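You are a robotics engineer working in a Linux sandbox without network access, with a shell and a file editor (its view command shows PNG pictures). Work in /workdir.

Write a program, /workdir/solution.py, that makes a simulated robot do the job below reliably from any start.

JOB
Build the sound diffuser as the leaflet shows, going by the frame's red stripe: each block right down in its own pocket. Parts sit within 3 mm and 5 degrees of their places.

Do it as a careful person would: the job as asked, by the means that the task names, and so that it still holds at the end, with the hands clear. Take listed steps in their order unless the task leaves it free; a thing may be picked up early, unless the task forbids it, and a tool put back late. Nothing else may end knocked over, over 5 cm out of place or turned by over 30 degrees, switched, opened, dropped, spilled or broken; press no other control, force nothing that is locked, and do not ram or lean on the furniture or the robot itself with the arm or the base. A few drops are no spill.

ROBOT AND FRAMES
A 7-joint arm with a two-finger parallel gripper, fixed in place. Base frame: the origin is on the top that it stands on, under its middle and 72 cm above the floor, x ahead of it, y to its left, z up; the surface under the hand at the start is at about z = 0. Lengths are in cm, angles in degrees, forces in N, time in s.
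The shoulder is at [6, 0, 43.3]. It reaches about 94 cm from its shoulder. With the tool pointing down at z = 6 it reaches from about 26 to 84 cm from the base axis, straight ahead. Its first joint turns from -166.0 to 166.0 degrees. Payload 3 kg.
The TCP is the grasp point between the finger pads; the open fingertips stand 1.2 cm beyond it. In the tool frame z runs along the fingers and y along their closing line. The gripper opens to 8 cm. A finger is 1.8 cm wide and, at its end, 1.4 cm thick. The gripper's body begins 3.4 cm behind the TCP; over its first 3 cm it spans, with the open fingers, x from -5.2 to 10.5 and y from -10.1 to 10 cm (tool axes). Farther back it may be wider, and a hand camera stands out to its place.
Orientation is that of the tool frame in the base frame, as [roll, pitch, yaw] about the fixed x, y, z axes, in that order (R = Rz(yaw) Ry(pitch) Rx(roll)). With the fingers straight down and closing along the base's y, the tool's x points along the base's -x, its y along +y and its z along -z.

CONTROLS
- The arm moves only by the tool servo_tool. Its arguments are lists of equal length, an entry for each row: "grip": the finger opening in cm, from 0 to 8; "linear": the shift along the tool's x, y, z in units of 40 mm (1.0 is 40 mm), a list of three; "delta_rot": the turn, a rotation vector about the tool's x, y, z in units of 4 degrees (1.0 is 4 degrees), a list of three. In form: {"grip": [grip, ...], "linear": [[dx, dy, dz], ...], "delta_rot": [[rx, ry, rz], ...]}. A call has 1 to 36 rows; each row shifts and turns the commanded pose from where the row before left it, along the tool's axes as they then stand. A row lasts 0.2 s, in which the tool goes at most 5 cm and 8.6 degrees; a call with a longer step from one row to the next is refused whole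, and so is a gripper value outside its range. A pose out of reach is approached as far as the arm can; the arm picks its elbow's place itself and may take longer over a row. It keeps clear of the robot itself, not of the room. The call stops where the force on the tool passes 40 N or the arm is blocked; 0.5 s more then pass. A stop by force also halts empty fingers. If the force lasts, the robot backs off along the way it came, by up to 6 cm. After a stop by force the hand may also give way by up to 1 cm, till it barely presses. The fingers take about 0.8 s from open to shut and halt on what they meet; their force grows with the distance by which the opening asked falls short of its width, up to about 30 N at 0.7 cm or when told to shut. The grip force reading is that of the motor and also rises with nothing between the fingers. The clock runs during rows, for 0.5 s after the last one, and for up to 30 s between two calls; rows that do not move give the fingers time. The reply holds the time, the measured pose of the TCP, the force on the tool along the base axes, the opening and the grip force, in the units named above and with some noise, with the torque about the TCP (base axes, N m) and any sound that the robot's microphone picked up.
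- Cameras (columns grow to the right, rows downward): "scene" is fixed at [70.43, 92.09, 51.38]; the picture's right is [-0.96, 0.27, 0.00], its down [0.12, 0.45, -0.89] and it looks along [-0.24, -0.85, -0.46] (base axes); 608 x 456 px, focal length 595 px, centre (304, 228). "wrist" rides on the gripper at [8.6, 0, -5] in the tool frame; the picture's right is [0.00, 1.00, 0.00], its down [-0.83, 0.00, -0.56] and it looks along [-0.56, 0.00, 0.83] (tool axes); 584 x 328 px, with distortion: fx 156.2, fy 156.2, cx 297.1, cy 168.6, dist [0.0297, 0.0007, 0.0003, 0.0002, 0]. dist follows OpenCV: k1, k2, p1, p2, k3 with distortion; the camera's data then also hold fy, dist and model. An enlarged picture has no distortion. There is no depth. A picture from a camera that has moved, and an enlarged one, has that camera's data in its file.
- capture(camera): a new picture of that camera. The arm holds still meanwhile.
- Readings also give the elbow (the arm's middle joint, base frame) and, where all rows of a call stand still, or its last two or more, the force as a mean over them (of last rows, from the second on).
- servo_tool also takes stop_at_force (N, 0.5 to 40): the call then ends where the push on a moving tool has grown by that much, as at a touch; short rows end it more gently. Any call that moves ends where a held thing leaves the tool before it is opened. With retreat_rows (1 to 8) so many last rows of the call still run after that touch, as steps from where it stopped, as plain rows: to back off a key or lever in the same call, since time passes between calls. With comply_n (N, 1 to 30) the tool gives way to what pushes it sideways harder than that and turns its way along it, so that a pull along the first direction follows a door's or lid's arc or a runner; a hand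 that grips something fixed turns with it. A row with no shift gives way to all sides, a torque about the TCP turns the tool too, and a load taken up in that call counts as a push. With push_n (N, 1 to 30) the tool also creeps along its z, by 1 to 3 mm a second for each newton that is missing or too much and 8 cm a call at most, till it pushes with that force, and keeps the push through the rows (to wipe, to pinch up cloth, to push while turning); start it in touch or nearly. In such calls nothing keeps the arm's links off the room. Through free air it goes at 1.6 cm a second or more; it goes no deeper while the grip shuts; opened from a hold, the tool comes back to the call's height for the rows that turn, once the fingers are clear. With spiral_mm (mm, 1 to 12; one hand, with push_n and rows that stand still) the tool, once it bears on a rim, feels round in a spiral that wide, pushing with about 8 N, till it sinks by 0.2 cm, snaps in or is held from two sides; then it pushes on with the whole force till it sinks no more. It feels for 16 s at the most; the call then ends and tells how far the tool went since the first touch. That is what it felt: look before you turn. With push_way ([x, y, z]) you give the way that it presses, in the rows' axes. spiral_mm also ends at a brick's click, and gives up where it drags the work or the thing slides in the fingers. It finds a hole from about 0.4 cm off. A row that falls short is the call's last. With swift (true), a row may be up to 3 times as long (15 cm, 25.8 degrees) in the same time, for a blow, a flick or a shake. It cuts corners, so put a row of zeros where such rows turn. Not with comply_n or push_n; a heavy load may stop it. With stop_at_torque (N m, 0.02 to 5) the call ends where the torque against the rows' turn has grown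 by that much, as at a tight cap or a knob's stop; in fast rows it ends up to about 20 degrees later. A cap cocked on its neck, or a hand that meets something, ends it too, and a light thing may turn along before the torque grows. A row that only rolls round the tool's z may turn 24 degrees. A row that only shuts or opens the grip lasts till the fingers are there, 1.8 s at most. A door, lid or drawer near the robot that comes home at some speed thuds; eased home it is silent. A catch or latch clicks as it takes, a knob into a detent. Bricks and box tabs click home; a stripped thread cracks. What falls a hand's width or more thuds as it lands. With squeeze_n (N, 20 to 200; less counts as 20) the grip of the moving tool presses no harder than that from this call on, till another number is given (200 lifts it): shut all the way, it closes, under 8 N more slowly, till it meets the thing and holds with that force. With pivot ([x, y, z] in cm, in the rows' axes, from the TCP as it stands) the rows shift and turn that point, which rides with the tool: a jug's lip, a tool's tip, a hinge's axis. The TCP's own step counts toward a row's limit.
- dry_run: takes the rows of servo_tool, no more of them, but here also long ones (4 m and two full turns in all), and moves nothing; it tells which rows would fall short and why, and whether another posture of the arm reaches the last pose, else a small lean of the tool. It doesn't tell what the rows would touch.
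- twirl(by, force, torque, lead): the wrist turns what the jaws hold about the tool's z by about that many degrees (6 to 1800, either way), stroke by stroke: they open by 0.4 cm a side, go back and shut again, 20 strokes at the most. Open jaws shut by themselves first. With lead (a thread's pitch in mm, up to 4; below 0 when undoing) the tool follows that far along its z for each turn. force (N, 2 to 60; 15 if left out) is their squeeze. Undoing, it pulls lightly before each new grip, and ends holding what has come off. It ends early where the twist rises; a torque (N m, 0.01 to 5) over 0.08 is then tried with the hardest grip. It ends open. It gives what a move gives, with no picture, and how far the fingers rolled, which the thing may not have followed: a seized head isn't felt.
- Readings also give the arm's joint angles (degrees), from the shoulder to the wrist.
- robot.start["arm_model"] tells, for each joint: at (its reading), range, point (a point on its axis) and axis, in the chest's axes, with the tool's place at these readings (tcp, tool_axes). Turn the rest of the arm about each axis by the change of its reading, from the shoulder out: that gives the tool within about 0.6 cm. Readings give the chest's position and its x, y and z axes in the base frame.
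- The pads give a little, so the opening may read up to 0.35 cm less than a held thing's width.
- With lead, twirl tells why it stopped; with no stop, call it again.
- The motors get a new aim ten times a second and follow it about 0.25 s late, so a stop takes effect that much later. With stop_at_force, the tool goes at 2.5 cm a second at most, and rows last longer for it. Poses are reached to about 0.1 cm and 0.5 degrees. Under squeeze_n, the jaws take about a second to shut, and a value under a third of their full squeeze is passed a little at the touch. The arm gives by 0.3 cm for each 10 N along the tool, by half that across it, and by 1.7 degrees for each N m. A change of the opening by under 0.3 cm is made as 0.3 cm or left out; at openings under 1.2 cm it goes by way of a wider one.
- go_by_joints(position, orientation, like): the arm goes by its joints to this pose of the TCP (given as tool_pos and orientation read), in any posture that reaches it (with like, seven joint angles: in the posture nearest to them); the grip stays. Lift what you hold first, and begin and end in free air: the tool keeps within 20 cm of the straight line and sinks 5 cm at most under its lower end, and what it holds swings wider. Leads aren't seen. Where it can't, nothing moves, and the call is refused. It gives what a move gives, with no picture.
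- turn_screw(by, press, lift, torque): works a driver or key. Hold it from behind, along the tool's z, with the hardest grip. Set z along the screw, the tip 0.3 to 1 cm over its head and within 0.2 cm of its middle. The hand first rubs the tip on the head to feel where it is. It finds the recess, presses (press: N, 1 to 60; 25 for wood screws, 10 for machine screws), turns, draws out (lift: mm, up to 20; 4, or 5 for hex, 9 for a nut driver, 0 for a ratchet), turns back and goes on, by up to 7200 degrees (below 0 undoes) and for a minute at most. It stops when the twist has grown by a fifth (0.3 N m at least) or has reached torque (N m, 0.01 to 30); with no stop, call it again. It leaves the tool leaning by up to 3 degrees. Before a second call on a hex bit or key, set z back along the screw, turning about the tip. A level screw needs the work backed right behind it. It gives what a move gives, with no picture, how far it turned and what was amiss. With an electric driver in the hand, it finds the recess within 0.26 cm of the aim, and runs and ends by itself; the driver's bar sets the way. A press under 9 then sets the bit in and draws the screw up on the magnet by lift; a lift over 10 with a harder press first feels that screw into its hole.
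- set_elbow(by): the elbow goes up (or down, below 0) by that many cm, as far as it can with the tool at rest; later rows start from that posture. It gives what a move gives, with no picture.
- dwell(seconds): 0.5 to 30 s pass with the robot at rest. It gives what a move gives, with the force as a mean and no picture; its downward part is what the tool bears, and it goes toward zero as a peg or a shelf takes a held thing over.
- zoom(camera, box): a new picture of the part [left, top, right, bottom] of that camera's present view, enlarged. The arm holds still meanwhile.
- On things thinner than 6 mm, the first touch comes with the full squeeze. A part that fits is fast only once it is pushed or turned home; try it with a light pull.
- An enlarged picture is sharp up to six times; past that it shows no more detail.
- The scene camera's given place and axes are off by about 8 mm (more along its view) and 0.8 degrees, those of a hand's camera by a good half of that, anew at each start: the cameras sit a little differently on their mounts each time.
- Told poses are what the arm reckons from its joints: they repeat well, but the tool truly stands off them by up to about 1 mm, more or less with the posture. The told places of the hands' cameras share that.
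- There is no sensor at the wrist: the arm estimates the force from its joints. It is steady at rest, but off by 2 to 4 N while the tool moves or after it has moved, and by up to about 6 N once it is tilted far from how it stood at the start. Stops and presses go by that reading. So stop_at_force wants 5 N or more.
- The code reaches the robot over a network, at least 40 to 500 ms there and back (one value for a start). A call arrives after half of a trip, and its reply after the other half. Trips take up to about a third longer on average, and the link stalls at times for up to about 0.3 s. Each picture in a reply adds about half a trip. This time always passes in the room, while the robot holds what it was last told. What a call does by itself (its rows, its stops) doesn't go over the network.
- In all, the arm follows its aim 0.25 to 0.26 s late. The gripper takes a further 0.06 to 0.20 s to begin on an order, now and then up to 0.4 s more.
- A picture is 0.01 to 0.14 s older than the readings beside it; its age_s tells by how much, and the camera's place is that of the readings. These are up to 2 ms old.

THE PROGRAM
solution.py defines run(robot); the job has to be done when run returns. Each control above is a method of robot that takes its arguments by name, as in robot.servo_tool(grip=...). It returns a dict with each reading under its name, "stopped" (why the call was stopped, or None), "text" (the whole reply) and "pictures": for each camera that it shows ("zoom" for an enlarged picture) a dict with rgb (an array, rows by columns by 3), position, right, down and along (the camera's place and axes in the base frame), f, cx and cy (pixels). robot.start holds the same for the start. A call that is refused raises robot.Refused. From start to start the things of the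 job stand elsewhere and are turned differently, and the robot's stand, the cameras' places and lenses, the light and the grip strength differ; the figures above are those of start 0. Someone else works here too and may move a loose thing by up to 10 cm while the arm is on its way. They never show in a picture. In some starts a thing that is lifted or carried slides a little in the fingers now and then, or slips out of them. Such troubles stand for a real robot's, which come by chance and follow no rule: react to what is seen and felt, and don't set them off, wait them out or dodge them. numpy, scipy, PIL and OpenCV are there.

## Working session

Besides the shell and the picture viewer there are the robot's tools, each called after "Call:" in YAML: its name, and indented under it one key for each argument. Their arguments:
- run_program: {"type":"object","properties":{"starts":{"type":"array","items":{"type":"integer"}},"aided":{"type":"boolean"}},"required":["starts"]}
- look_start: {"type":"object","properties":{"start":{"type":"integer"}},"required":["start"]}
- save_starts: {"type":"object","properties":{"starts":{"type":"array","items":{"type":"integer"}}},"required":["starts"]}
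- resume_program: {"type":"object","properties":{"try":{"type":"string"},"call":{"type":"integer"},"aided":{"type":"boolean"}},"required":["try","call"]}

Start 0 reads:
time_s: 0.0
tool_pos: [48.49, -2.81, 32.58]
orientation: [180.0, 0.1, 179.9]
ft_force: [0.0, 0.0, 0.0]
ft_torque: [0.0, 0.0, 0.0]
width: 8.0
gripper_force: 0.1
joint angles: [-0.8, -11.8, -3.0, 149.1, -0.9, 42.6, -3.0]
elbow: [7.61, -0.5, 75.9]
chest position: [0.01, -0.0, 43.31]
chest axes: [[1.0, 0.0, 0.0], [0.0, 1.0, 0.0], [0.0, 0.0, 1.0]]
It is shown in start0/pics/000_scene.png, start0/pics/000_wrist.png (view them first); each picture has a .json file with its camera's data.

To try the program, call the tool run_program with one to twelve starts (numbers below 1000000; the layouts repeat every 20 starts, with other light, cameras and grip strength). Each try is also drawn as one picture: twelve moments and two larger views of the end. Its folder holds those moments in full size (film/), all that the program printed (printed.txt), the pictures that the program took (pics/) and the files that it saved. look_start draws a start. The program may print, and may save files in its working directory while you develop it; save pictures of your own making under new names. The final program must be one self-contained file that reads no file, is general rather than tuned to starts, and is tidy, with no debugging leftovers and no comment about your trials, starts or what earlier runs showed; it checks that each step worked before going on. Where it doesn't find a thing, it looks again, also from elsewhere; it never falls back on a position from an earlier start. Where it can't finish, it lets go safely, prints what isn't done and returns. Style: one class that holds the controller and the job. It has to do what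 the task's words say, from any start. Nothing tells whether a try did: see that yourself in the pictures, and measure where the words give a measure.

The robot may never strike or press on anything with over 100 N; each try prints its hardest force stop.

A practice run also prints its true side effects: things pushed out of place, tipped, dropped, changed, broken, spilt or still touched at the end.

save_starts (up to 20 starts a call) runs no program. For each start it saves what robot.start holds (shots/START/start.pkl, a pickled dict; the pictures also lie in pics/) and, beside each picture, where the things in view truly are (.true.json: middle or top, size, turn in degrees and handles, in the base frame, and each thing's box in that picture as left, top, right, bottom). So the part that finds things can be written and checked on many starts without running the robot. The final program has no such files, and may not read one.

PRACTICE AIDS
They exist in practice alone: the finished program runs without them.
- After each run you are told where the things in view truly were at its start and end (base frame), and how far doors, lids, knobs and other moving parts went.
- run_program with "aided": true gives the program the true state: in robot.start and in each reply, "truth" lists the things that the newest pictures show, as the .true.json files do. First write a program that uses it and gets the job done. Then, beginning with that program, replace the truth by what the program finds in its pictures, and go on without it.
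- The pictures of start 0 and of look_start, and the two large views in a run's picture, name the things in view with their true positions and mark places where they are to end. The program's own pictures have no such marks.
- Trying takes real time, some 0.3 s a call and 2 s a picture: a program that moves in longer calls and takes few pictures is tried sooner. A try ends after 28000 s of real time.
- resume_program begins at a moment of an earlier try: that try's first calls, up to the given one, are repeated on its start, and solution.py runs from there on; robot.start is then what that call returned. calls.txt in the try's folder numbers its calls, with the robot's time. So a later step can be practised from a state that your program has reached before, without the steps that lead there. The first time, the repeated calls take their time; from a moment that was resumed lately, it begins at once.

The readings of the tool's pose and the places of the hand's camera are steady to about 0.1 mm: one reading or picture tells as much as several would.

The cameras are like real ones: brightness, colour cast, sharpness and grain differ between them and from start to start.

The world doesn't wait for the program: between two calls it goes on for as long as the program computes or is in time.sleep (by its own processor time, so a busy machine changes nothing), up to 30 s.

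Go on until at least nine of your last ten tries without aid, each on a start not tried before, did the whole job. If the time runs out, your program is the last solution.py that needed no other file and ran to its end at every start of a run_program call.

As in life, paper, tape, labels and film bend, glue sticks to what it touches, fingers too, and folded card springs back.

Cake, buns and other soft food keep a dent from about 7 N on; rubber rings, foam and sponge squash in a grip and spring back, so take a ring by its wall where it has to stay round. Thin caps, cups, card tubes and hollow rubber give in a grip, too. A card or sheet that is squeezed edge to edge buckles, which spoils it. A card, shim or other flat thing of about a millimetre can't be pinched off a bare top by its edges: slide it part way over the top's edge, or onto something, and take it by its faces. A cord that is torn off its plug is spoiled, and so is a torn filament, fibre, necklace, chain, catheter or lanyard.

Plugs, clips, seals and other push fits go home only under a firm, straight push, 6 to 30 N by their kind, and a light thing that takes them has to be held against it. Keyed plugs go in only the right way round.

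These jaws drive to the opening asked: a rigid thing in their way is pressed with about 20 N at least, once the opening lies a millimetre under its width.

```bash
cd /workdir; ls -laR . | head -50; cat start0/pics/*.json; nproc; free -g; python3 -c "import cv2, scipy, numpy; print(cv2.__version__, scipy.__version__, numpy.__version__)"
```

```text
.:
total 16
drwxr-xr-x  4 agent agent 4096 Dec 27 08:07 .
drwxr-xr-x 22 root  root  4096 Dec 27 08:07 ..
drwxr-xr-x  2 agent agent 4096 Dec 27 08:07 pics
drwxr-xr-x  3 agent agent 4096 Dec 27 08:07 start0

./pics:
total 8
drwxr-xr-x 2 agent agent 4096 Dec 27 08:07 .
drwxr-xr-x 4 agent agent 4096 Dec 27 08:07 ..

./start0:
total 12
drwxr-xr-x 3 agent agent 4096 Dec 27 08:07 .
drwxr-xr-x 4 agent agent 4096 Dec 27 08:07 ..
drwxr-xr-x 2 agent agent 4096 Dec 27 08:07 pics

./start0/pics:
total 740
drwxr-xr-x 2 agent agent   4096 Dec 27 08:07 .
drwxr-xr-x 3 agent agent   4096 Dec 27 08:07 ..
-rw-r--r-- 1 agent agent    195 Jan  1  1970 000_scene.json
-rw-r--r-- 1 agent agent 443704 Jan  1  1970 000_scene.png
-rw-r--r-- 1 agent agent    270 Jan  1  1970 000_wrist.json
-rw-r--r-- 1 agent agent 293468 Jan  1  1970 000_wrist.png
{"position": [70.43, 92.09, 51.38], "right": [-0.9632, 0.2686, 0.0], "down": [0.1247, 0.4471, -0.8857], "along": [-0.2379, -0.8532, -0.4642], "f": 594.6, "cx": 304.0, "cy": 228.0, "age_s": 0.037}{"position": [39.75, -2.71, 37.65], "right": [0.0022, 1.0, 0.0009], "down": [0.8262, -0.0024, 0.5635], "along": [0.5635, -0.0005, -0.8262], "f": 156.2, "cx": 297.1, "cy": 168.6, "fy": 156.2, "dist": [0.0297, 0.0007, 0.0003, 0.0002, 0], "model": "radial", "age_s": 0.044}2
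               total        used        free      shared  buff/cache   available
Mem:               3           0           3           0           0           3
Swap:              0           0           0
4.12.0 1.16.1 2.3.5
```

View /workdir/start0/pics/000_scene.png

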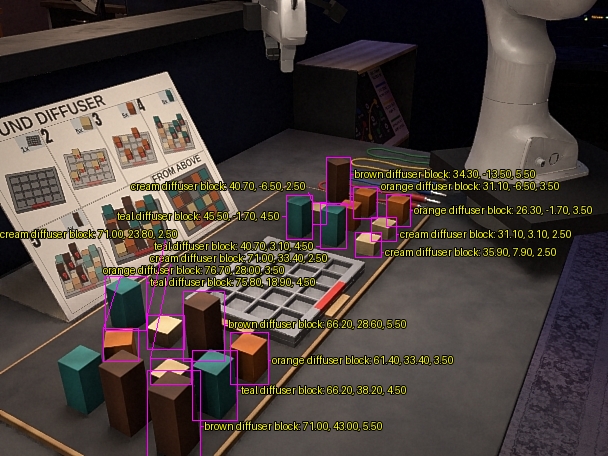

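View /workdir/start0/pics/000_wrist.png

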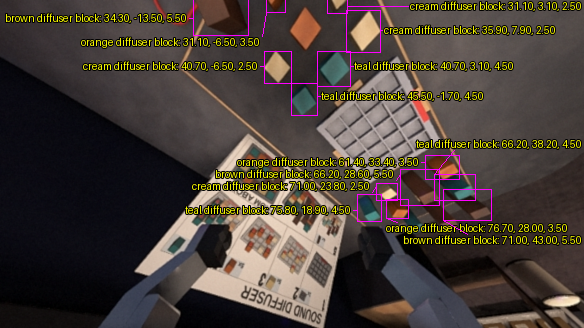

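Call:
save_starts:
  starts: [0,1,2,3,4,5,6,7,8,9,10,11,12,13,14,15,16,17,18,19]

```text
shots/0: start.pkl, pics/000_scene.true.json, pics/000_wrist.true.json
shots/1: start.pkl, pics/000_scene.true.json, pics/000_wrist.true.json
shots/2: start.pkl, pics/000_scene.true.json, pics/000_wrist.true.json
shots/3: start.pkl, pics/000_scene.true.json, pics/000_wrist.true.json
shots/4: start.pkl, pics/000_scene.true.json, pics/000_wrist.true.json
shots/5: start.pkl, pics/000_scene.true.json, pics/000_wrist.true.json
shots/6: start.pkl, pics/000_scene.true.json, pics/000_wrist.true.json
shots/7: start.pkl, pics/000_scene.true.json, pics/000_wrist.true.json
shots/8: start.pkl, pics/000_scene.true.json, pics/000_wrist.true.json
shots/9: start.pkl, pics/000_scene.true.json, pics/000_wrist.true.json
shots/10: start.pkl, pics/000_scene.true.json, pics/000_wrist.true.json
shots/11: start.pkl, pics/000_scene.true.json, pics/000_wrist.true.json
shots/12: start.pkl, pics/000_scene.true.json, pics/000_wrist.true.json
shots/13: start.pkl, pics/000_scene.true.json, pics/000_wrist.true.json
shots/14: start.pkl, pics/000_scene.true.json, pics/000_wrist.true.json
shots/15: start.pkl, pics/000_scene.true.json, pics/000_wrist.true.json
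shots/16: start.pkl, pics/000_scene.true.json, pics/000_wrist.true.json
shots/17: start.pkl, pics/000_scene.true.json, pics/000_wrist.true.json
shots/18: start.pkl, pics/000_scene.true.json, pics/000_wrist.true.json
shots/19: start.pkl, pics/000_scene.true.json, pics/000_wrist.true.json
```

```bash
cd /workdir; ls -R shots/0; cat shots/0/pics/000_scene.true.json; echo; python3 -c "
import pickle
d=pickle.load(open('shots/0/start.pkl','rb'))
for k,v in d.items():
    if k=='pictures':
        for c,p in v.items(): print(c,{a:(b if a!='rgb' else b.shape) for a,b in p.items()})
    else: print(k,':',v)
"
```

```text
shots/0:
pics
start.pkl

shots/0/pics:
000_scene.json
000_scene.png
000_scene.true.json
000_wrist.json
000_wrist.png
000_wrist.true.json
{"time_s": 0.0, "things": [{"name": "teal diffuser block", "centre": [75.8, 18.9, 4.5], "size": [3.4, 3.4, 6.6], "yaw": -140.0, "tilt": 0, "foot_top_z": [1.2, 7.8], "box": [105, 276, 146, 330]}, {"name": "cream diffuser block", "centre": [40.7, -6.5, 2.5], "size": [3.4, 3.4, 2.6], "yaw": -133.0, "tilt": 0, "foot_top_z": [1.2, 3.8], "box": [312, 202, 326, 224]}, {"name": "brown diffuser block", "centre": [66.2, 28.6, 5.5], "size": [3.4, 3.4, 8.6], "yaw": -137.0, "tilt": 0, "foot_top_z": [1.2, 9.8], "box": [183, 291, 224, 361]}, {"name": "orange diffuser block", "centre": [76.7, 28.0, 3.5], "size": [3.4, 3.4, 4.6], "yaw": -94.0, "tilt": 0, "foot_top_z": [1.2, 5.8], "box": [103, 328, 138, 361]}, {"name": "teal diffuser block", "centre": [66.2, 38.2, 4.5], "size": [3.4, 3.4, 6.6], "yaw": -134.0, "tilt": 0, "foot_top_z": [1.2, 7.8], "box": [192, 350, 237, 420]}, {"name": "orange diffuser block", "centre": [31.1, -6.5, 3.5], "size": [3.4, 3.4, 4.6], "yaw": -138.0, "tilt": 0, "foot_top_z": [1.2, 5.8], "box": [353, 187, 377, 218]}, {"name":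 "brown diffuser block", "centre": [34.3, -13.5, 5.5], "size": [3.4, 3.4, 8.6], "yaw": 108.0, "tilt": 0, "foot_top_z": [1.2, 9.8], "box": [326, 157, 350, 205]}, {"name": "teal diffuser block", "centre": [40.7, 3.1, 4.5], "size": [3.4, 3.4, 6.6], "yaw": -135.0, "tilt": 0, "foot_top_z": [1.2, 7.8], "box": [320, 203, 346, 248]}, {"name": "cream diffuser block", "centre": [31.1, 3.1, 2.5], "size": [3.4, 3.4, 2.6], "yaw": -139.0, "tilt": 0, "foot_top_z": [1.2, 3.8], "box": [371, 217, 396, 241]}, {"name": "brown diffuser block", "centre": [71.0, 43.0, 5.5], "size": [3.4, 3.4, 8.6], "yaw": -132.0, "tilt": 0, "foot_top_z": [1.2, 9.8], "box": [147, 370, 200, 456]}, {"name": "cream diffuser block", "centre": [71.0, 33.4, 2.5], "size": [3.4, 3.4, 2.6], "yaw": -136.0, "tilt": 0, "foot_top_z": [1.2, 3.8], "box": [150, 358, 191, 384]}, {"name": "teal diffuser block", "centre": [45.5, -1.7, 4.5], "size": [3.4, 3.4, 6.6], "yaw": -140.0, "tilt": 0, "foot_top_z": [1.2, 7.8], "box": [286, 195, 312, 239]}, {"name": "cream diffuser block", "centre": [35.9, 7.9, 2.5], "size": [3.4, 3.4, 2.6], "yaw": -133.0, "tilt": 0, "foot_top_z": [1.2, 3.8], "box": [355, 232, 381, 257]}, {"name": "orange diffuser block", "centre": [26.3, -1.7, 3.5], "size": [3.4, 3.4, 4.6], "yaw": -137.0, "tilt": 0, "foot_top_z": [1.2, 5.8], "box": [386, 194, 410, 226]}, {"name": "cream diffuser block", "centre": [71.0, 23.8, 2.5], "size": [3.4, 3.4, 2.6], "yaw": -130.0, "tilt": 0, "foot_top_z": [1.2, 3.8], "box": [147, 315, 184, 349]}, {"name": "orange diffuser block", "centre": [61.4, 33.4, 3.5], "size": [3.4, 3.4, 4.6], "yaw": -134.0, "tilt": 0, "foot_top_z": [1.2, 5.8], "box": [230, 332, 268, 384]}]}
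stopped : None
text : time_s: 0.0
tool_pos: [48.49, -2.81, 32.58]
orientation: [180.0, 0.1, 179.9]
ft_force: [0.0, 0.0, 0.0]
ft_torque: [0.0, 0.0, 0.0]
width: 8.0
gripper_force: 0.1
joint angles: [-0.8, -11.8, -3.0, 149.1, -0.9, 42.6, -3.0]
elbow: [7.61, -0.5, 75.9]
chest position: [0.01, -0.0, 43.31]
chest axes: [[1.0, 0.0, 0.0], [0.0, 1.0, 0.0], [0.0, 0.0, 1.0]]
time_s : 0.0
tool_pos : [48.49, -2.81, 32.58]
orientation : [180.0, 0.1, 179.9]
ft_force : [0.0, 0.0, 0.0]
ft_torque : [0.0, 0.0, 0.0]
width : 8.0
gripper_force : 0.1
joint angles : [-0.8, -11.8, -3.0, 149.1, -0.9, 42.6, -3.0]
elbow : [7.61, -0.5, 75.9]
chest position : [0.01, -0.0, 43.31]
chest axes : [[1.0, 0.0, 0.0], [0.0, 1.0, 0.0], [0.0, 0.0, 1.0]]
scene {'position': array([70.43, 92.09, 51.38]), 'right': array([-0.9632,  0.2686,  0.    ]), 'down': array([ 0.1247,  0.4471, -0.8857]), 'along': array([-0.2379, -0.8532, -0.4642]), 'f': 594.6, 'cx': 304.0, 'cy': 228.0, 'age_s': 0.037, 'rgb': (456, 608, 3)}
wrist {'position': array([39.75, -2.71, 37.65]), 'right': array([2.2e-03, 1.0e+00, 9.0e-04]), 'down': array([ 0.8262, -0.0024,  0.5635]), 'along': array([ 5.635e-01, -5.000e-04, -8.262e-01]), 'f': 156.2, 'cx': 297.1, 'cy': 168.6, 'fy': 156.2, 'dist': array([0.0297, 0.0007, 0.0003, 0.0002, 0.    ]), 'model': 'radial', 'age_s': 0.044, 'rgb': (328, 584, 3)}
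arm_model : {'at': [-0.77, -11.76, -3.03, 149.08, -0.87, 42.57, -3.03], 'range': [[-164.0, 164.0], [-99.0, 99.0], [-164.0, 164.0], [6.0, 174.0], [-164.0, 164.0], [-33.0, 179.0], [-209.0, 119.0]], 'point': [[6.0, 0.0, 0.0], [6.0, 0.0, 0.0], [-0.44, 0.09, 30.94], [7.62, -0.46, 32.62], [39.66, -2.31, 9.97], [39.66, -2.31, 9.97], [48.46, -2.78, -0.71]], 'axis': [[0.0, 0.0, 1.0], [0.0134, 0.9999, 0.0], [-0.2037, 0.0027, 0.979], [0.0652, 0.9978, 0.0108], [0.6767, -0.0363, -0.7354], [0.054, 0.9985, 0.0005], [0.0017, 0.0004, -1.0]], 'slides': [False, False, False, False, False, False, False], 'tcp': [48.48, -2.77, -10.71], 'tool_axes': [[-1.0, 0.0011, -0.0017], [0.0011, 1.0, 0.0004], [0.0017, 0.0004, -1.0]]}
```

```bash
cd /workdir; mkdir -p dev; python3 -c "
import pickle,numpy as np
from PIL import Image
for part in range(4):
    ims=[]
    for s in range(part*5,part*5+5):
        d=pickle.load(open(f'shots/{s}/start.pkl','rb'))
        print(s,d['tool_pos'],d['orientation'],d['pictures']['scene']['position'],d['pictures']['scene']['along'],d['pictures']['scene']['f'],d['pictures']['wrist']['f'],d['pictures']['wrist']['cx'],d['pictures']['wrist']['cy'],d['pictures']['wrist']['dist'])
        a=d['pictures']['scene']['rgb']; b=d['pictures']['wrist']['rgb']
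        c=np.zeros((456+328,608,3),np.uint8); c[:456]=a; c[456:,:584]=b
        ims.append(c)
    ims.append(np.zeros_like(ims[0]))
    Image.fromarray(np.vstack([np.hstack(ims[:3]),np.hstack(ims[3:])])).save(f'dev/m{part}.png')
"
```

```text
0 [48.49, -2.81, 32.58] [180.0, 0.1, 179.9] [70.43 92.09 51.38] [-0.2379 -0.8532 -0.4642] 594.6 156.2 297.1 168.6 [0.0297 0.0007 0.0003 0.0002 0.    ]
1 [51.56, 21.71, 30.43] [-180.0, -0.1, 179.9] [101.73 116.7   58.29] [-0.426  -0.818  -0.3866] 626.4 156.2 297.1 168.6 [0.0297 0.0007 0.0003 0.0002 0.    ]
2 [48.23, 5.41, 31.57] [180.0, 0.0, -180.0] [79.66 94.46 49.63] [-0.3023 -0.8424 -0.4461] 591.0 156.2 297.1 168.6 [0.0297 0.0007 0.0003 0.0002 0.    ]
3 [22.84, 39.21, 25.46] [-180.0, -0.1, -180.0] [94.56 90.52 46.79] [-0.4824 -0.7761 -0.406 ] 603.0 156.2 297.1 168.6 [0.0297 0.0007 0.0003 0.0002 0.    ]
4 [28.23, 35.44, 35.27] [-180.0, 0.0, -180.0] [101.83  85.65  39.31] [-0.5907 -0.7416 -0.3178] 577.7 156.2 297.1 168.6 [0.0297 0.0007 0.0003 0.0002 0.    ]
5 [20.06, 42.18, 35.47] [180.0, 0.0, 180.0] [89.86 92.44 53.03] [-0.4486 -0.7566 -0.4757] 556.2 156.2 297.1 168.6 [0.0297 0.0007 0.0003 0.0002 0.    ]
6 [54.06, -3.2, 26.54] [179.9, -0.1, 179.9] [95.86 89.17 41.77] [-0.5059 -0.7882 -0.3504] 600.0 156.2 297.1 168.6 [0.0297 0.0007 0.0003 0.0002 0.    ]
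7 [37.24, 25.43, 25.49] [-179.9, 0.0, -179.7] [ 93.92 125.68  59.05] [-0.3404 -0.8592 -0.3819] 626.4 156.2 297.1 168.6 [0.0297 0.0007 0.0003 0.0002 0.    ]
8 [46.79, 12.77, 35.96] [-180.0, 0.0, 180.0] [88.65 94.55 37.2 ] [-0.4056 -0.8686 -0.2848] 626.2 156.2 297.1 168.6 [0.0297 0.0007 0.0003 0.0002 0.    ]
9 [20.28, 44.06, 33.32] [180.0, 0.0, -180.0] [96.65 82.13 52.2 ] [-0.5616 -0.6807 -0.4704] 552.0 156.2 297.1 168.6 [0.0297 0.0007 0.0003 0.0002 0.    ]
10 [51.09, 22.96, 35.81] [-180.0, 0.0, 180.0] [96.11 89.66 40.13] [-0.5098 -0.7956 -0.3274] 605.0 156.2 297.1 168.6 [0.0297 0.0007 0.0003 0.0002 0.    ]
11 [26.19, 37.2, 31.99] [-179.9, 0.0, -180.0] [81.13 93.96 51.86] [-0.3295 -0.8183 -0.471 ] 590.8 156.2 297.1 168.6 [0.0297 0.0007 0.0003 0.0002 0.    ]
12 [49.77, 24.92, 31.26] [180.0, 0.0, -179.9] [ 99.13 124.72  54.15] [-0.3825 -0.8594 -0.3393] 626.4 156.2 297.1 168.6 [0.0297 0.0007 0.0003 0.0002 0.    ]
13 [50.69, 9.44, 27.42] [-180.0, 0.0, 180.0] [90.85 90.01 47.75] [-0.4302 -0.7947 -0.4282] 584.1 156.2 297.1 168.6 [0.0297 0.0007 0.0003 0.0002 0.    ]
14 [44.87, 33.47, 30.3] [-180.0, 0.0, -180.0] [86.43 90.14 52.73] [-0.3708 -0.7887 -0.4904] 576.2 156.2 297.1 168.6 [0.0297 0.0007 0.0003 0.0002 0.    ]
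15 [22.18, 39.55, 27.16] [-180.0, 0.0, 180.0] [95.66 83.29 48.09] [-0.5372 -0.729  -0.4242] 595.5 156.2 297.1 168.6 [0.0297 0.0007 0.0003 0.0002 0.    ]
16 [50.73, 23.77, 31.27] [180.0, 0.1, -179.9] [87.26 93.57 43.31] [-0.3872 -0.8458 -0.367 ] 602.2 156.2 297.1 168.6 [0.0297 0.0007 0.0003 0.0002 0.    ]
17 [30.99, 36.82, 28.31] [-179.9, 0.0, 180.0] [ 98.29 120.59  67.1 ] [-0.3663 -0.8112 -0.4557] 626.4 156.2 297.1 168.6 [0.0297 0.0007 0.0003 0.0002 0.    ]
18 [50.87, -3.13, 25.65] [-179.9, -0.1, -179.8] [99.86 86.31 48.5 ] [-0.5459 -0.7197 -0.429 ] 593.5 156.2 297.1 168.6 [0.0297 0.0007 0.0003 0.0002 0.    ]
19 [19.51, 37.69, 28.97] [-180.0, 0.0, 179.9] [100.49 123.42  63.87] [-0.4054 -0.8121 -0.4196] 626.4 156.2 297.1 168.6 [0.0297 0.0007 0.0003 0.0002 0.    ]
```

View /workdir/dev/m0.png

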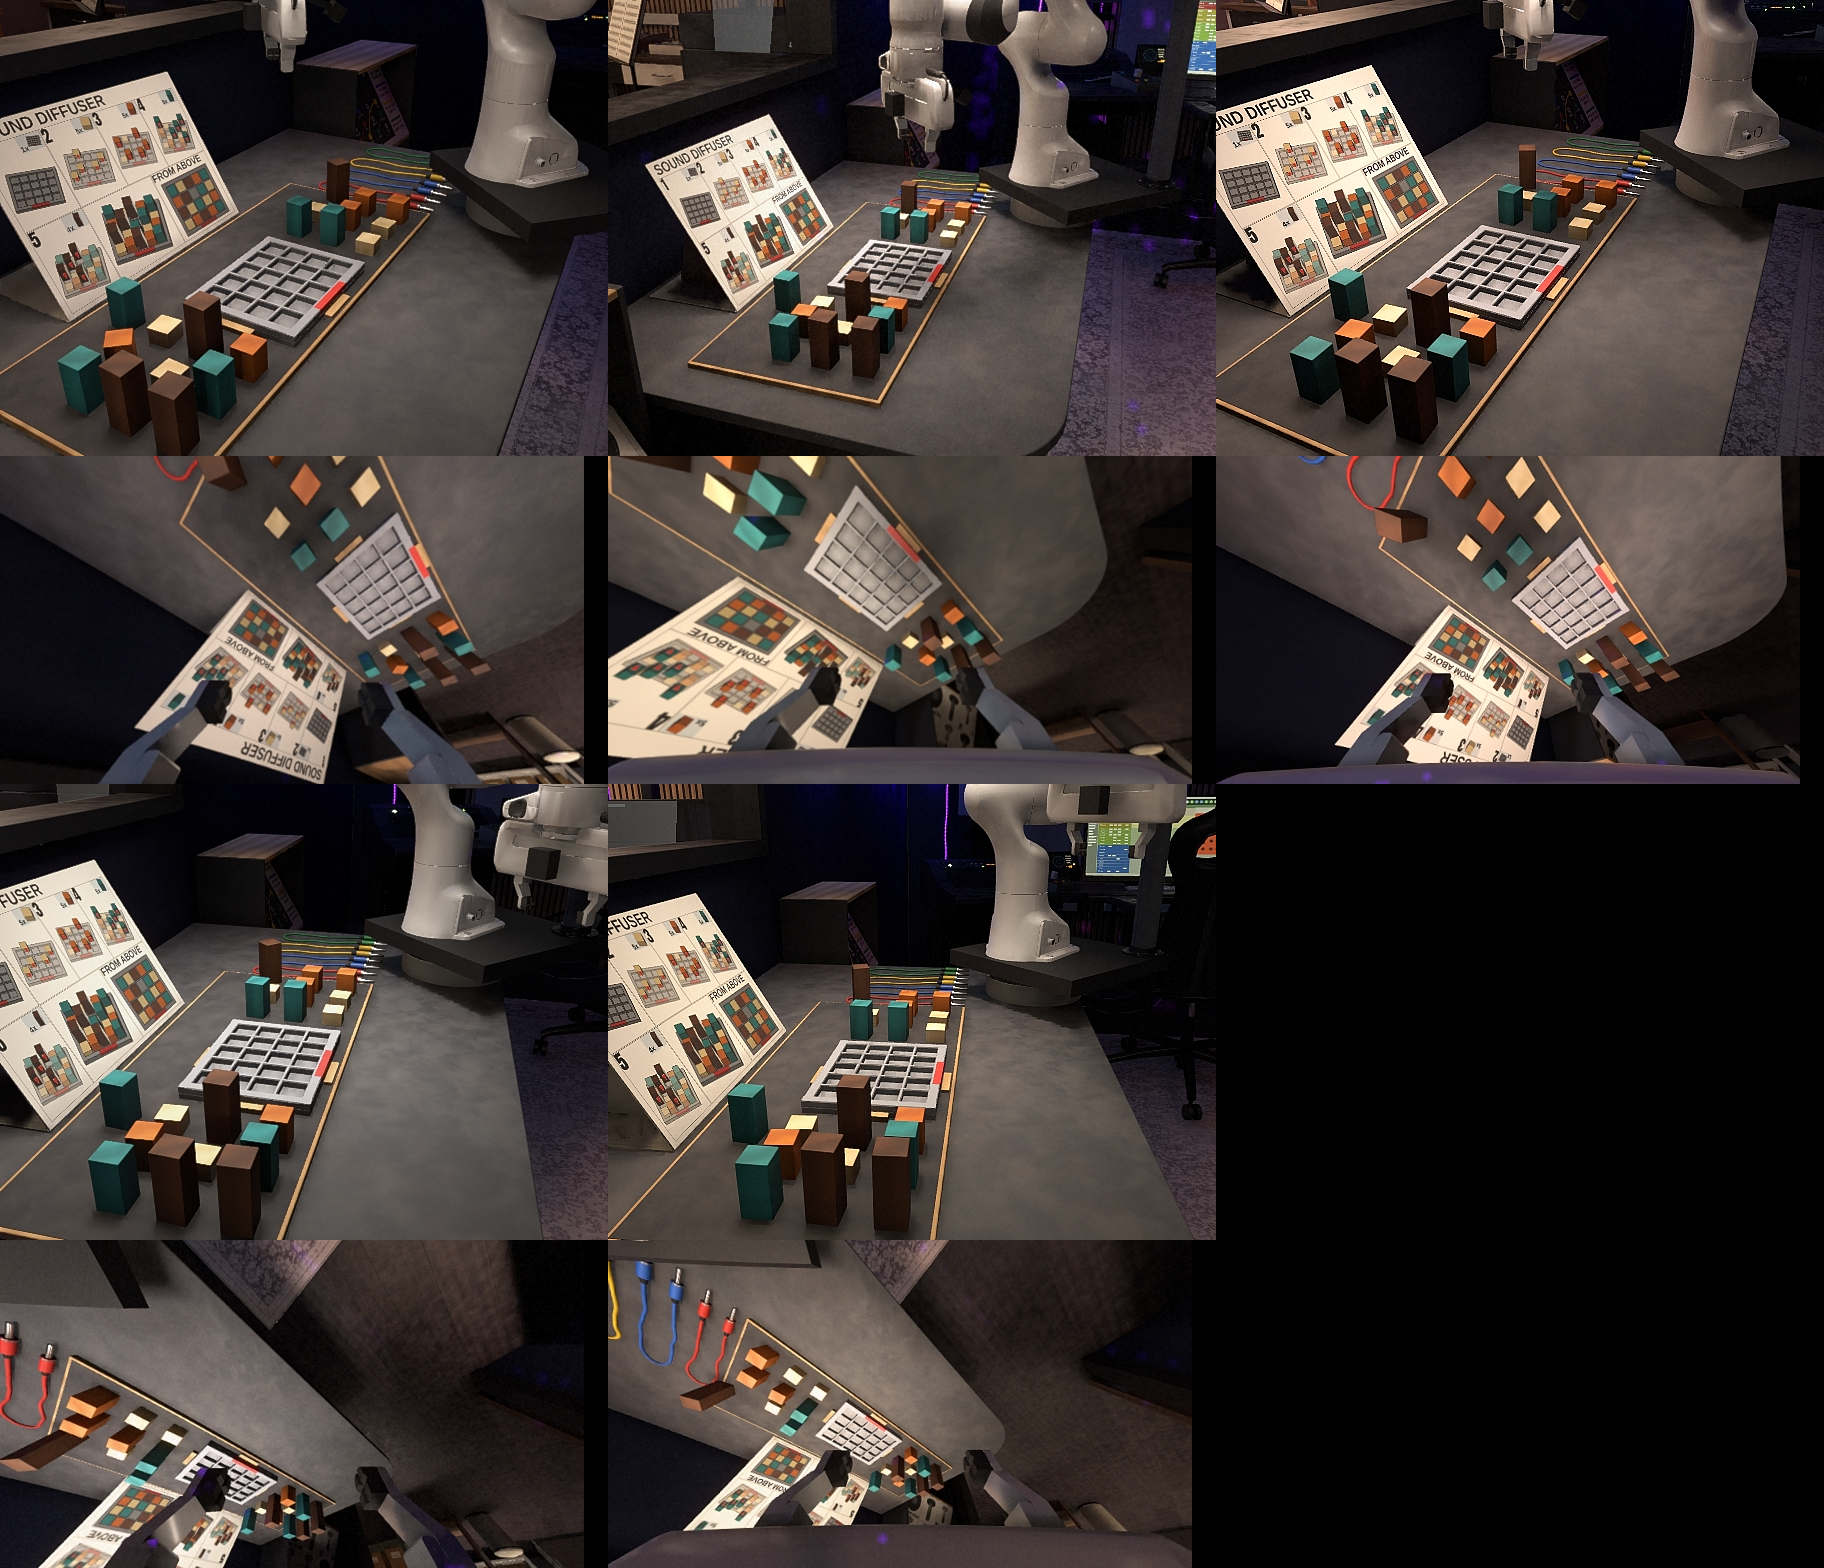

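```bash
cd /workdir; python3 -c "
import json
for s in range(20):
    th={}
    for c in ['scene','wrist']:
        for t in json.load(open(f'shots/{s}/pics/000_{c}.true.json'))['things']:
            th[(t['name'],tuple(t['centre']))]=t
    print(s,len(th),' '.join(f\"{k[0][:2]}({k[1][0]:.0f},{k[1][1]:.0f},{t.get('yaw',0)%90:.0f})\" for k,t in sorted(th.items())))
    print('   ',set((k[0],tuple(t['size']),tuple(t['foot_top_z']),t['tilt']) for k,t in th.items()) if s<2 else set(t['foot_top_z'][0] for t in th.values()))
"
```

```text
0 16 br(34,-14,18) br(66,29,43) br(71,43,48) cr(31,3,41) cr(36,8,47) cr(41,-6,47) cr(71,24,50) cr(71,33,44) or(26,-2,43) or(31,-6,42) or(61,33,46) or(77,28,86) te(41,3,45) te(46,-2,40) te(66,38,46) te(76,19,40)
    {('cream diffuser block', (3.4, 3.4, 2.6), (1.2, 3.8), 0), ('brown diffuser block', (3.4, 3.4, 8.6), (1.2, 9.8), 0), ('orange diffuser block', (3.4, 3.4, 4.6), (1.2, 5.8), 0), ('teal diffuser block', (3.4, 3.4, 6.6), (1.2, 7.8), 0)}
1 16 br(36,-11,49) br(66,29,43) br(71,43,48) cr(31,3,41) cr(36,8,47) cr(41,-6,47) cr(71,24,50) cr(71,33,44) or(26,-2,43) or(31,-6,42) or(61,33,46) or(76,29,50) te(41,3,45) te(46,-2,40) te(66,38,46) te(76,19,40)
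    {('cream diffuser block', (3.4, 3.4, 2.6), (1.2, 3.8), 0), ('brown diffuser block', (3.4, 3.4, 8.6), (1.2, 9.8), 0), ('orange diffuser block', (3.4, 3.4, 4.6), (1.2, 5.8), 0), ('teal diffuser block', (3.4, 3.4, 6.6), (1.2, 7.8), 0)}
2 16 br(41,-12,70) br(70,32,43) br(74,46,48) cr(35,7,41) cr(40,12,47) cr(44,-3,47) cr(74,27,50) cr(74,37,44) or(30,2,43) or(35,-3,42) or(65,37,46) or(79,32,50) te(44,7,45) te(49,2,40) te(70,42,46) te(79,22,40)
    {1.2}
3 16 br(40,-11,4) br(70,32,43) br(74,46,48) cr(35,7,41) cr(40,12,47) cr(44,-3,47) cr(74,27,50) cr(74,37,44) or(30,2,43) or(35,-3,42) or(65,37,46) or(79,32,50) te(44,7,45) te(49,2,40) te(70,42,46) te(79,22,40)
    {1.2}
4 16 br(39,-14,65) br(70,32,43) br(74,46,48) cr(35,7,41) cr(40,12,47) cr(44,-3,47) cr(74,27,50) cr(74,37,44) or(30,2,43) or(35,-3,42) or(65,37,46) or(79,32,50) te(44,7,45) te(49,2,40) te(70,42,46) te(79,22,40)
    {1.2}
5 16 br(40,-8,49) br(70,32,43) br(74,46,48) cr(35,7,41) cr(40,12,47) cr(44,-3,47) cr(74,27,50) cr(74,37,44) or(30,2,43) or(35,-3,42) or(65,37,46) or(80,32,4) te(44,7,45) te(49,2,40) te(70,42,46) te(79,22,40)
    {1.2}
6 16 br(40,-13,2) br(70,32,43) br(74,46,48) cr(35,7,41) cr(40,12,47) cr(44,-3,47) cr(74,27,50) cr(74,37,44) or(30,2,43) or(35,-3,42) or(65,37,46) or(79,32,50) te(44,7,45) te(49,2,40) te(70,42,46) te(79,22,40)
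    {1.2}
7 16 br(38,-14,86) br(70,32,43) br(74,46,48) cr(35,7,41) cr(40,12,47) cr(44,-3,47) cr(74,27,50) cr(74,37,44) or(30,2,43) or(35,-3,42) or(65,37,46) or(79,32,50) te(44,7,45) te(49,2,40) te(70,43,66) te(79,22,40)
    {1.2}
8 16 br(38,-12,32) br(70,32,43) br(74,46,48) cr(35,7,41) cr(40,12,47) cr(44,-3,47) cr(74,27,50) cr(74,37,44) or(30,2,43) or(35,-3,42) or(65,37,46) or(79,32,50) te(44,7,45) te(49,2,40) te(70,42,46) te(79,22,40)
    {1.2}
9 16 br(35,-14,22) br(66,29,43) br(71,43,48) cr(31,3,41) cr(36,8,47) cr(41,-6,47) cr(71,24,50) cr(71,33,44) or(26,-2,43) or(31,-6,42) or(61,33,46) or(76,29,50) te(41,3,45) te(46,-2,40) te(66,38,46) te(76,19,40)
    {1.2}
10 16 br(40,-8,49) br(70,32,43) br(74,46,48) cr(35,7,41) cr(40,12,47) cr(44,-3,47) cr(74,27,50) cr(74,37,44) or(28,4,24) or(35,-3,42) or(65,37,46) or(79,32,50) te(44,7,45) te(49,2,40) te(70,42,46) te(79,22,40)
    {1.2}
11 16 br(41,-9,8) br(70,32,43) br(74,46,48) cr(35,7,41) cr(40,12,47) cr(44,-3,47) cr(74,27,50) cr(74,37,44) or(30,2,43) or(35,-3,42) or(65,37,46) or(79,32,50) te(44,7,45) te(49,2,40) te(70,42,46) te(79,22,40)
    {1.2}
12 16 br(37,-13,80) br(70,32,43) br(74,46,48) cr(35,7,41) cr(40,12,47) cr(44,-3,47) cr(74,27,50) cr(74,37,44) or(30,2,43) or(35,-3,42) or(65,37,46) or(79,32,50) te(44,7,45) te(49,2,40) te(70,42,46) te(79,22,40)
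    {1.2}
13 16 br(38,-12,37) br(70,32,43) br(74,46,48) cr(35,7,41) cr(40,12,47) cr(44,-3,47) cr(74,27,50) cr(74,37,44) or(30,2,43) or(35,-3,42) or(65,37,46) or(79,32,50) te(44,7,45) te(49,2,40) te(70,42,46) te(79,22,40)
    {1.2}
14 16 br(39,-9,36) br(70,32,43) br(74,46,48) cr(35,7,41) cr(40,12,47) cr(44,-3,47) cr(74,27,50) cr(74,37,44) or(30,2,43) or(35,-3,42) or(65,37,46) or(79,32,50) te(44,7,45) te(49,2,40) te(70,42,46) te(79,22,40)
    {1.2}
15 16 br(36,-16,45) br(66,27,81) br(71,43,48) cr(31,3,41) cr(36,8,47) cr(41,-6,47) cr(71,24,50) cr(71,33,44) or(26,-2,43) or(31,-6,42) or(61,33,46) or(76,29,50) te(41,3,45) te(46,-2,40) te(66,38,46) te(76,19,40)
    {1.2}
16 16 br(40,-15,54) br(70,32,43) br(74,46,48) cr(35,7,41) cr(40,12,47) cr(44,-3,47) cr(74,27,50) cr(74,37,44) or(30,2,43) or(35,-3,42) or(65,37,46) or(79,32,50) te(44,7,45) te(49,2,40) te(70,42,46) te(79,22,40)
    {1.2}
17 16 br(40,-8,49) br(70,32,43) br(74,46,48) cr(35,7,41) cr(40,12,47) cr(44,-3,47) cr(74,37,44) cr(76,27,35) or(30,2,43) or(35,-3,42) or(65,37,46) or(79,32,50) te(44,7,45) te(49,2,40) te(70,43,11) te(79,22,40)
    {1.2}
18 16 br(34,-23,55) br(70,32,43) br(74,46,48) cr(35,7,41) cr(40,12,47) cr(44,-3,47) cr(74,27,50) cr(74,37,44) or(30,2,43) or(35,-3,42) or(65,37,46) or(79,32,50) te(44,7,45) te(52,-0,29) te(70,43,1) te(79,22,40)
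    {0.5, 1.2}
19 16 br(37,-11,8) br(70,32,43) br(74,46,48) cr(35,7,41) cr(40,12,47) cr(44,-3,47) cr(74,27,50) cr(74,37,44) or(30,2,43) or(35,-3,42) or(65,37,46) or(79,32,50) te(44,7,45) te(49,2,40) te(70,42,46) te(79,22,40)
    {1.2}
```

View /workdir/dev/m2.png

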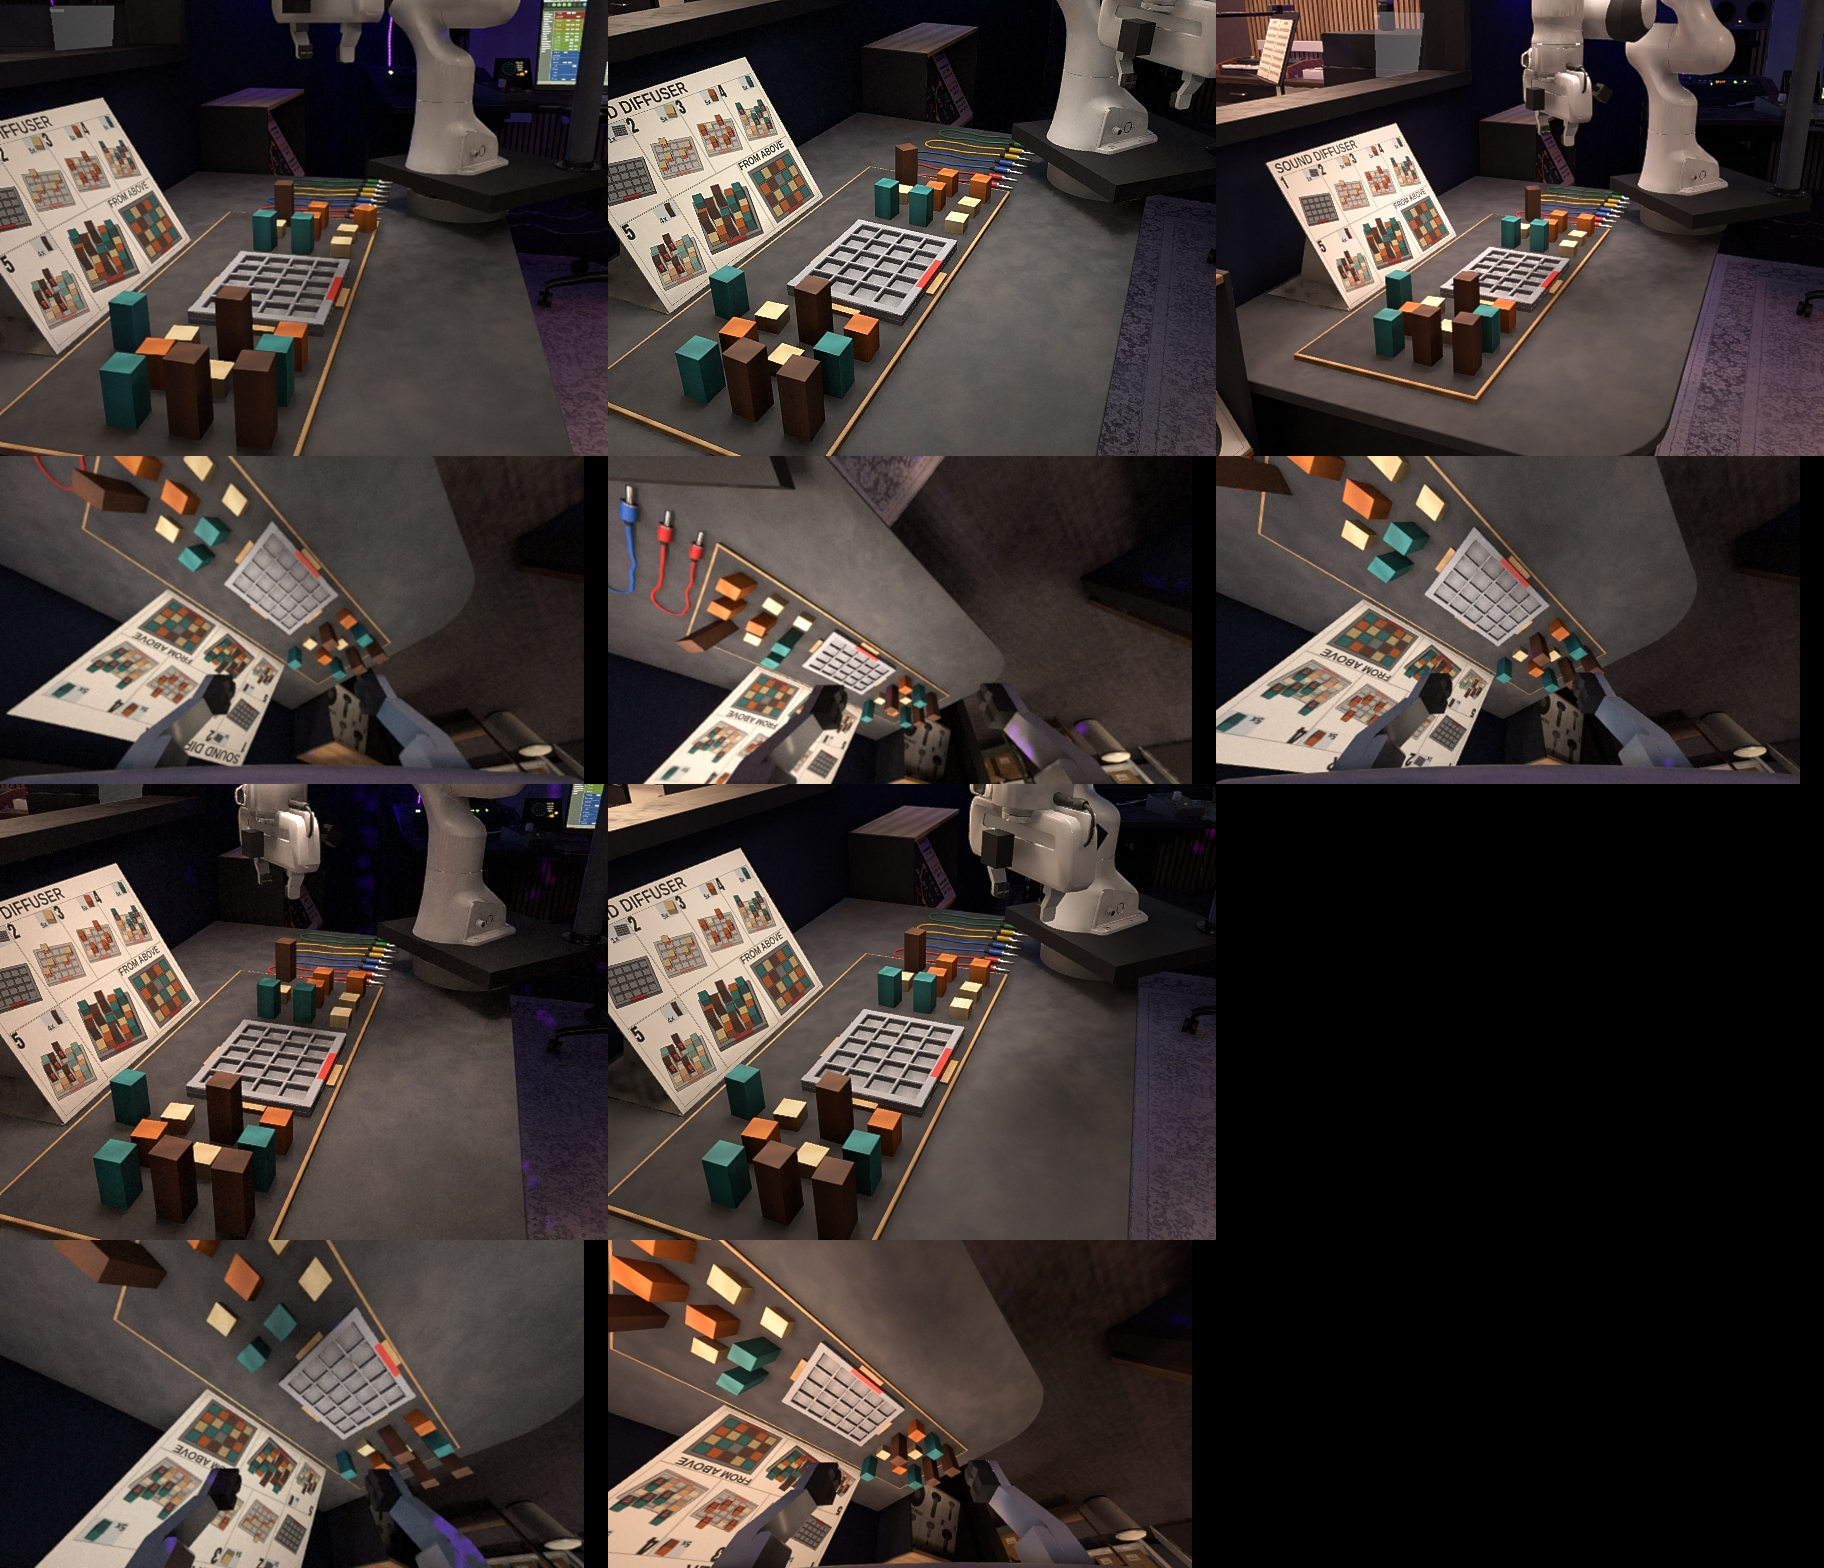

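```bash
cd /workdir; cat > solution.py <<'EOF'
import numpy as np, pickle
def run(robot):
    out=[]
    for box in ([0,60,260,330],[140,150,250,250],[0,90,110,220],[90,70,200,180],[20,200,180,320],[170,220,380,360]):
        r=robot.zoom(camera="scene",box=box); out.append(r)
        print(r["text"]); print({k:(v if k!='rgb' else v.shape) for k,v in r["pictures"]["zoom"].items()})
    for box in ([200,125,310,200],[300,50,450,190],[0,0,584,328]):
        r=robot.zoom(camera="wrist",box=box); out.append(r)
        print(r["text"]); print({k:(v if k!='rgb' else v.shape) for k,v in r["pictures"]["zoom"].items()})
    r=robot.servo_tool(grip=[8,8],linear=[[0,0,0],[0,0.5,0]],delta_rot=[[0,0,0],[0,0,0]])
    print(r["text"], list(r.keys()), list(r["pictures"].keys()))
    print(r.get("truth"))
    r=robot.dry_run(grip=[8],linear=[[-8,10,5]],delta_rot=[[0,0,0]])
    print(r)
EOF
```

```text
(no output)
```

Call:
run_program:
  starts: [0]
  aided: true

```text
start 0: the program ran to its end; ended at 7 s after 11 calls; force stops 0; side effects: none; picture: runs/002_start0/film.png
truly, at the start (base frame, cm): teal diffuser block middle [75.8, 18.9, 4.5], turned -140.0 degrees; cream diffuser block middle [40.7, -6.5, 2.5], turned -133.0 degrees; brown diffuser block middle [66.2, 28.6, 5.5], turned -137.0 degrees; orange diffuser block middle [76.7, 28.0, 3.5], turned -94.0 degrees; teal diffuser block middle [66.2, 38.2, 4.5], turned -134.0 degrees; orange diffuser block middle [31.1, -6.5, 3.5], turned -138.0 degrees; brown diffuser block middle [34.3, -13.5, 5.5], turned 108.0 degrees; teal diffuser block middle [40.7, 3.1, 4.5], turned -135.0 degrees; cream diffuser block middle [31.1, 3.1, 2.5], turned -139.0 degrees; brown diffuser block middle [71.0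, 43.0, 5.5], turned -132.0 degrees; cream diffuser block middle [71.0, 33.4, 2.5], turned -136.0 degrees; teal diffuser block middle [45.5, -1.7, 4.5], turned -140.0 degrees; cream diffuser block middle [35.9, 7.9, 2.5], turned -133.0 degrees; orange diffuser block middle [26.3, -1.7, 3.5], turned -137.0 degrees; cream diffuser block middle [71.0, 23.8, 2.5], turned -130.0 degrees; orange diffuser block middle [61.4, 33.4, 3.5], turned -134.0 degrees
truly, at the end (base frame, cm): teal diffuser block middle [75.8, 18.9, 4.5], turned -140.0 degrees; cream diffuser block middle [40.7, -6.5, 2.5], turned -133.0 degrees; brown diffuser block middle [66.2, 28.6, 5.5], turned -137.0 degrees; orange diffuser block middle [76.7, 28.0, 3.5], turned -94.0 degrees; teal diffuser block middle [66.2, 38.2, 4.5], turned -134.0 degrees; orange diffuser block middle [31.1, -6.5, 3.5], turned -138.0 degrees; brown diffuser block middle [34.3, -13.5, 5.5], turned 108.0 degrees; teal diffuser block middle [40.7, 3.1, 4.5], turned -135.0 degrees; cream diffuser block middle [31.1, 3.1, 2.5], turned -139.0 degrees; brown diffuser block middle [71.0, 43.0, 5.5], turned -132.0 degrees; cream diffuser block middle [71.0, 33.4, 2.5], turned -136.0 degrees; teal diffuser block middle [45.5, -1.7, 4.5], turned -140.0 degrees; cream diffuser block middle [35.9, 7.9, 2.5], turned -133.0 degrees; orange diffuser block middle [26.3, -1.7, 3.5], turned -137.0 degrees; cream diffuser block middle [71.0, 23.8, 2.5], turned -130.0 degrees; orange diffuser block middle [61.4, 33.4, 3.5], turned -134.0 degrees
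tretched; short by 4.6 cm and 0.0 degrees; no clear posture reaches the last pose from here)', 'would fall short': 'row 1 (row 1: the arm is stretched; short by 4.6 cm and 0.0 degrees; no clear posture reaches the last pose from here)', 'truth': [{'name': 'teal diffuser block', 'centre': [75.8, 18.9, 4.5], 'size': [3.4, 3.4, 6.6], 'yaw': -140.0, 'tilt': 0, 'foot_top_z': [1.2, 7.8]}, {'name': 'cream diffuser block', 'centre': [40.7, -6.5, 2.5], 'size': [3.4, 3.4, 2.6], 'yaw': -133.0, 'tilt': 0, 'foot_top_z': [1.2, 3.8]}, {'name': 'brown diffuser block', 'centre': [66.2, 28.6, 5.5], 'size': [3.4, 3.4, 8.6], 'yaw': -137.0, 'tilt': 0, 'foot_top_z': [1.2, 9.8]}, {'name': 'orange diffuser block', 'centre': [76.7, 28.0, 3.5], 'size': [3.4, 3.4, 4.6], 'yaw': -94.0, 'tilt': 0, 'foot_top_z': [1.2, 5.8]}, {'name': 'teal diffuser block', 'centre': [66.2, 38.2, 4.5], 'size': [3.4, 3.4, 6.6], 'yaw': -134.0, 'tilt': 0, 'foot_top_z': [1.2, 7.8]}, {'name': 'orange diffuser block', 'centre': [31.1, -6.5, 3.5], 'size': [3.4, 3.4, 4.6], 'yaw': -138.0, 'tilt': 0, 'foot_top_z': [1.2, 5.8]}, {'name': 'brown diffuser block', 'centre': [34.3, -13.5, 5.5], 'size': [3.4, 3.4, 8.6], 'yaw': 108.0, 'tilt': 0, 'foot_top_z': [1.2, 9.8]}, {'name': 'teal diffuser block', 'centre': [40.7, 3.1, 4.5], 'size': [3.4, 3.4, 6.6], 'yaw': -135.0, 'tilt': 0, 'foot_top_z': [1.2, 7.8]}, {'name': 'cream diffuser block', 'centre': [31.1, 3.1, 2.5], 'size': [3.4, 3.4, 2.6], 'yaw': -139.0, 'tilt': 0, 'foot_top_z': [1.2, 3.8]}, {'name': 'brown diffuser block', 'centre': [71.0, 43.0, 5.5], 'size': [3.4, 3.4, 8.6], 'yaw': -132.0, 'tilt': 0, 'foot_top_z': [1.2, 9.8]}, {'name': 'cream diffuser block', 'centre': [71.0, 33.4, 2.5], 'size': [3.4, 3.4, 2.6], 'yaw': -136.0, 'tilt': 0, 'foot_top_z': [1.2, 3.8]}, {'name': 'teal diffuser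 block', 'centre': [45.5, -1.7, 4.5], 'size': [3.4, 3.4, 6.6], 'yaw': -140.0, 'tilt': 0, 'foot_top_z': [1.2, 7.8]}, {'name': 'cream diffuser block', 'centre': [35.9, 7.9, 2.5], 'size': [3.4, 3.4, 2.6], 'yaw': -133.0, 'tilt': 0, 'foot_top_z': [1.2, 3.8]}, {'name': 'orange diffuser block', 'centre': [26.3, -1.7, 3.5], 'size': [3.4, 3.4, 4.6], 'yaw': -137.0, 'tilt': 0, 'foot_top_z': [1.2, 5.8]}, {'name': 'cream diffuser block', 'centre': [71.0, 23.8, 2.5], 'size': [3.4, 3.4, 2.6], 'yaw': -130.0, 'tilt': 0, 'foot_top_z': [1.2, 3.8]}, {'name': 'orange diffuser block', 'centre': [61.4, 33.4, 3.5], 'size': [3.4, 3.4, 4.6], 'yaw': -134.0, 'tilt': 0, 'foot_top_z': [1.2, 5.8]}], 'pictures': {}}
```

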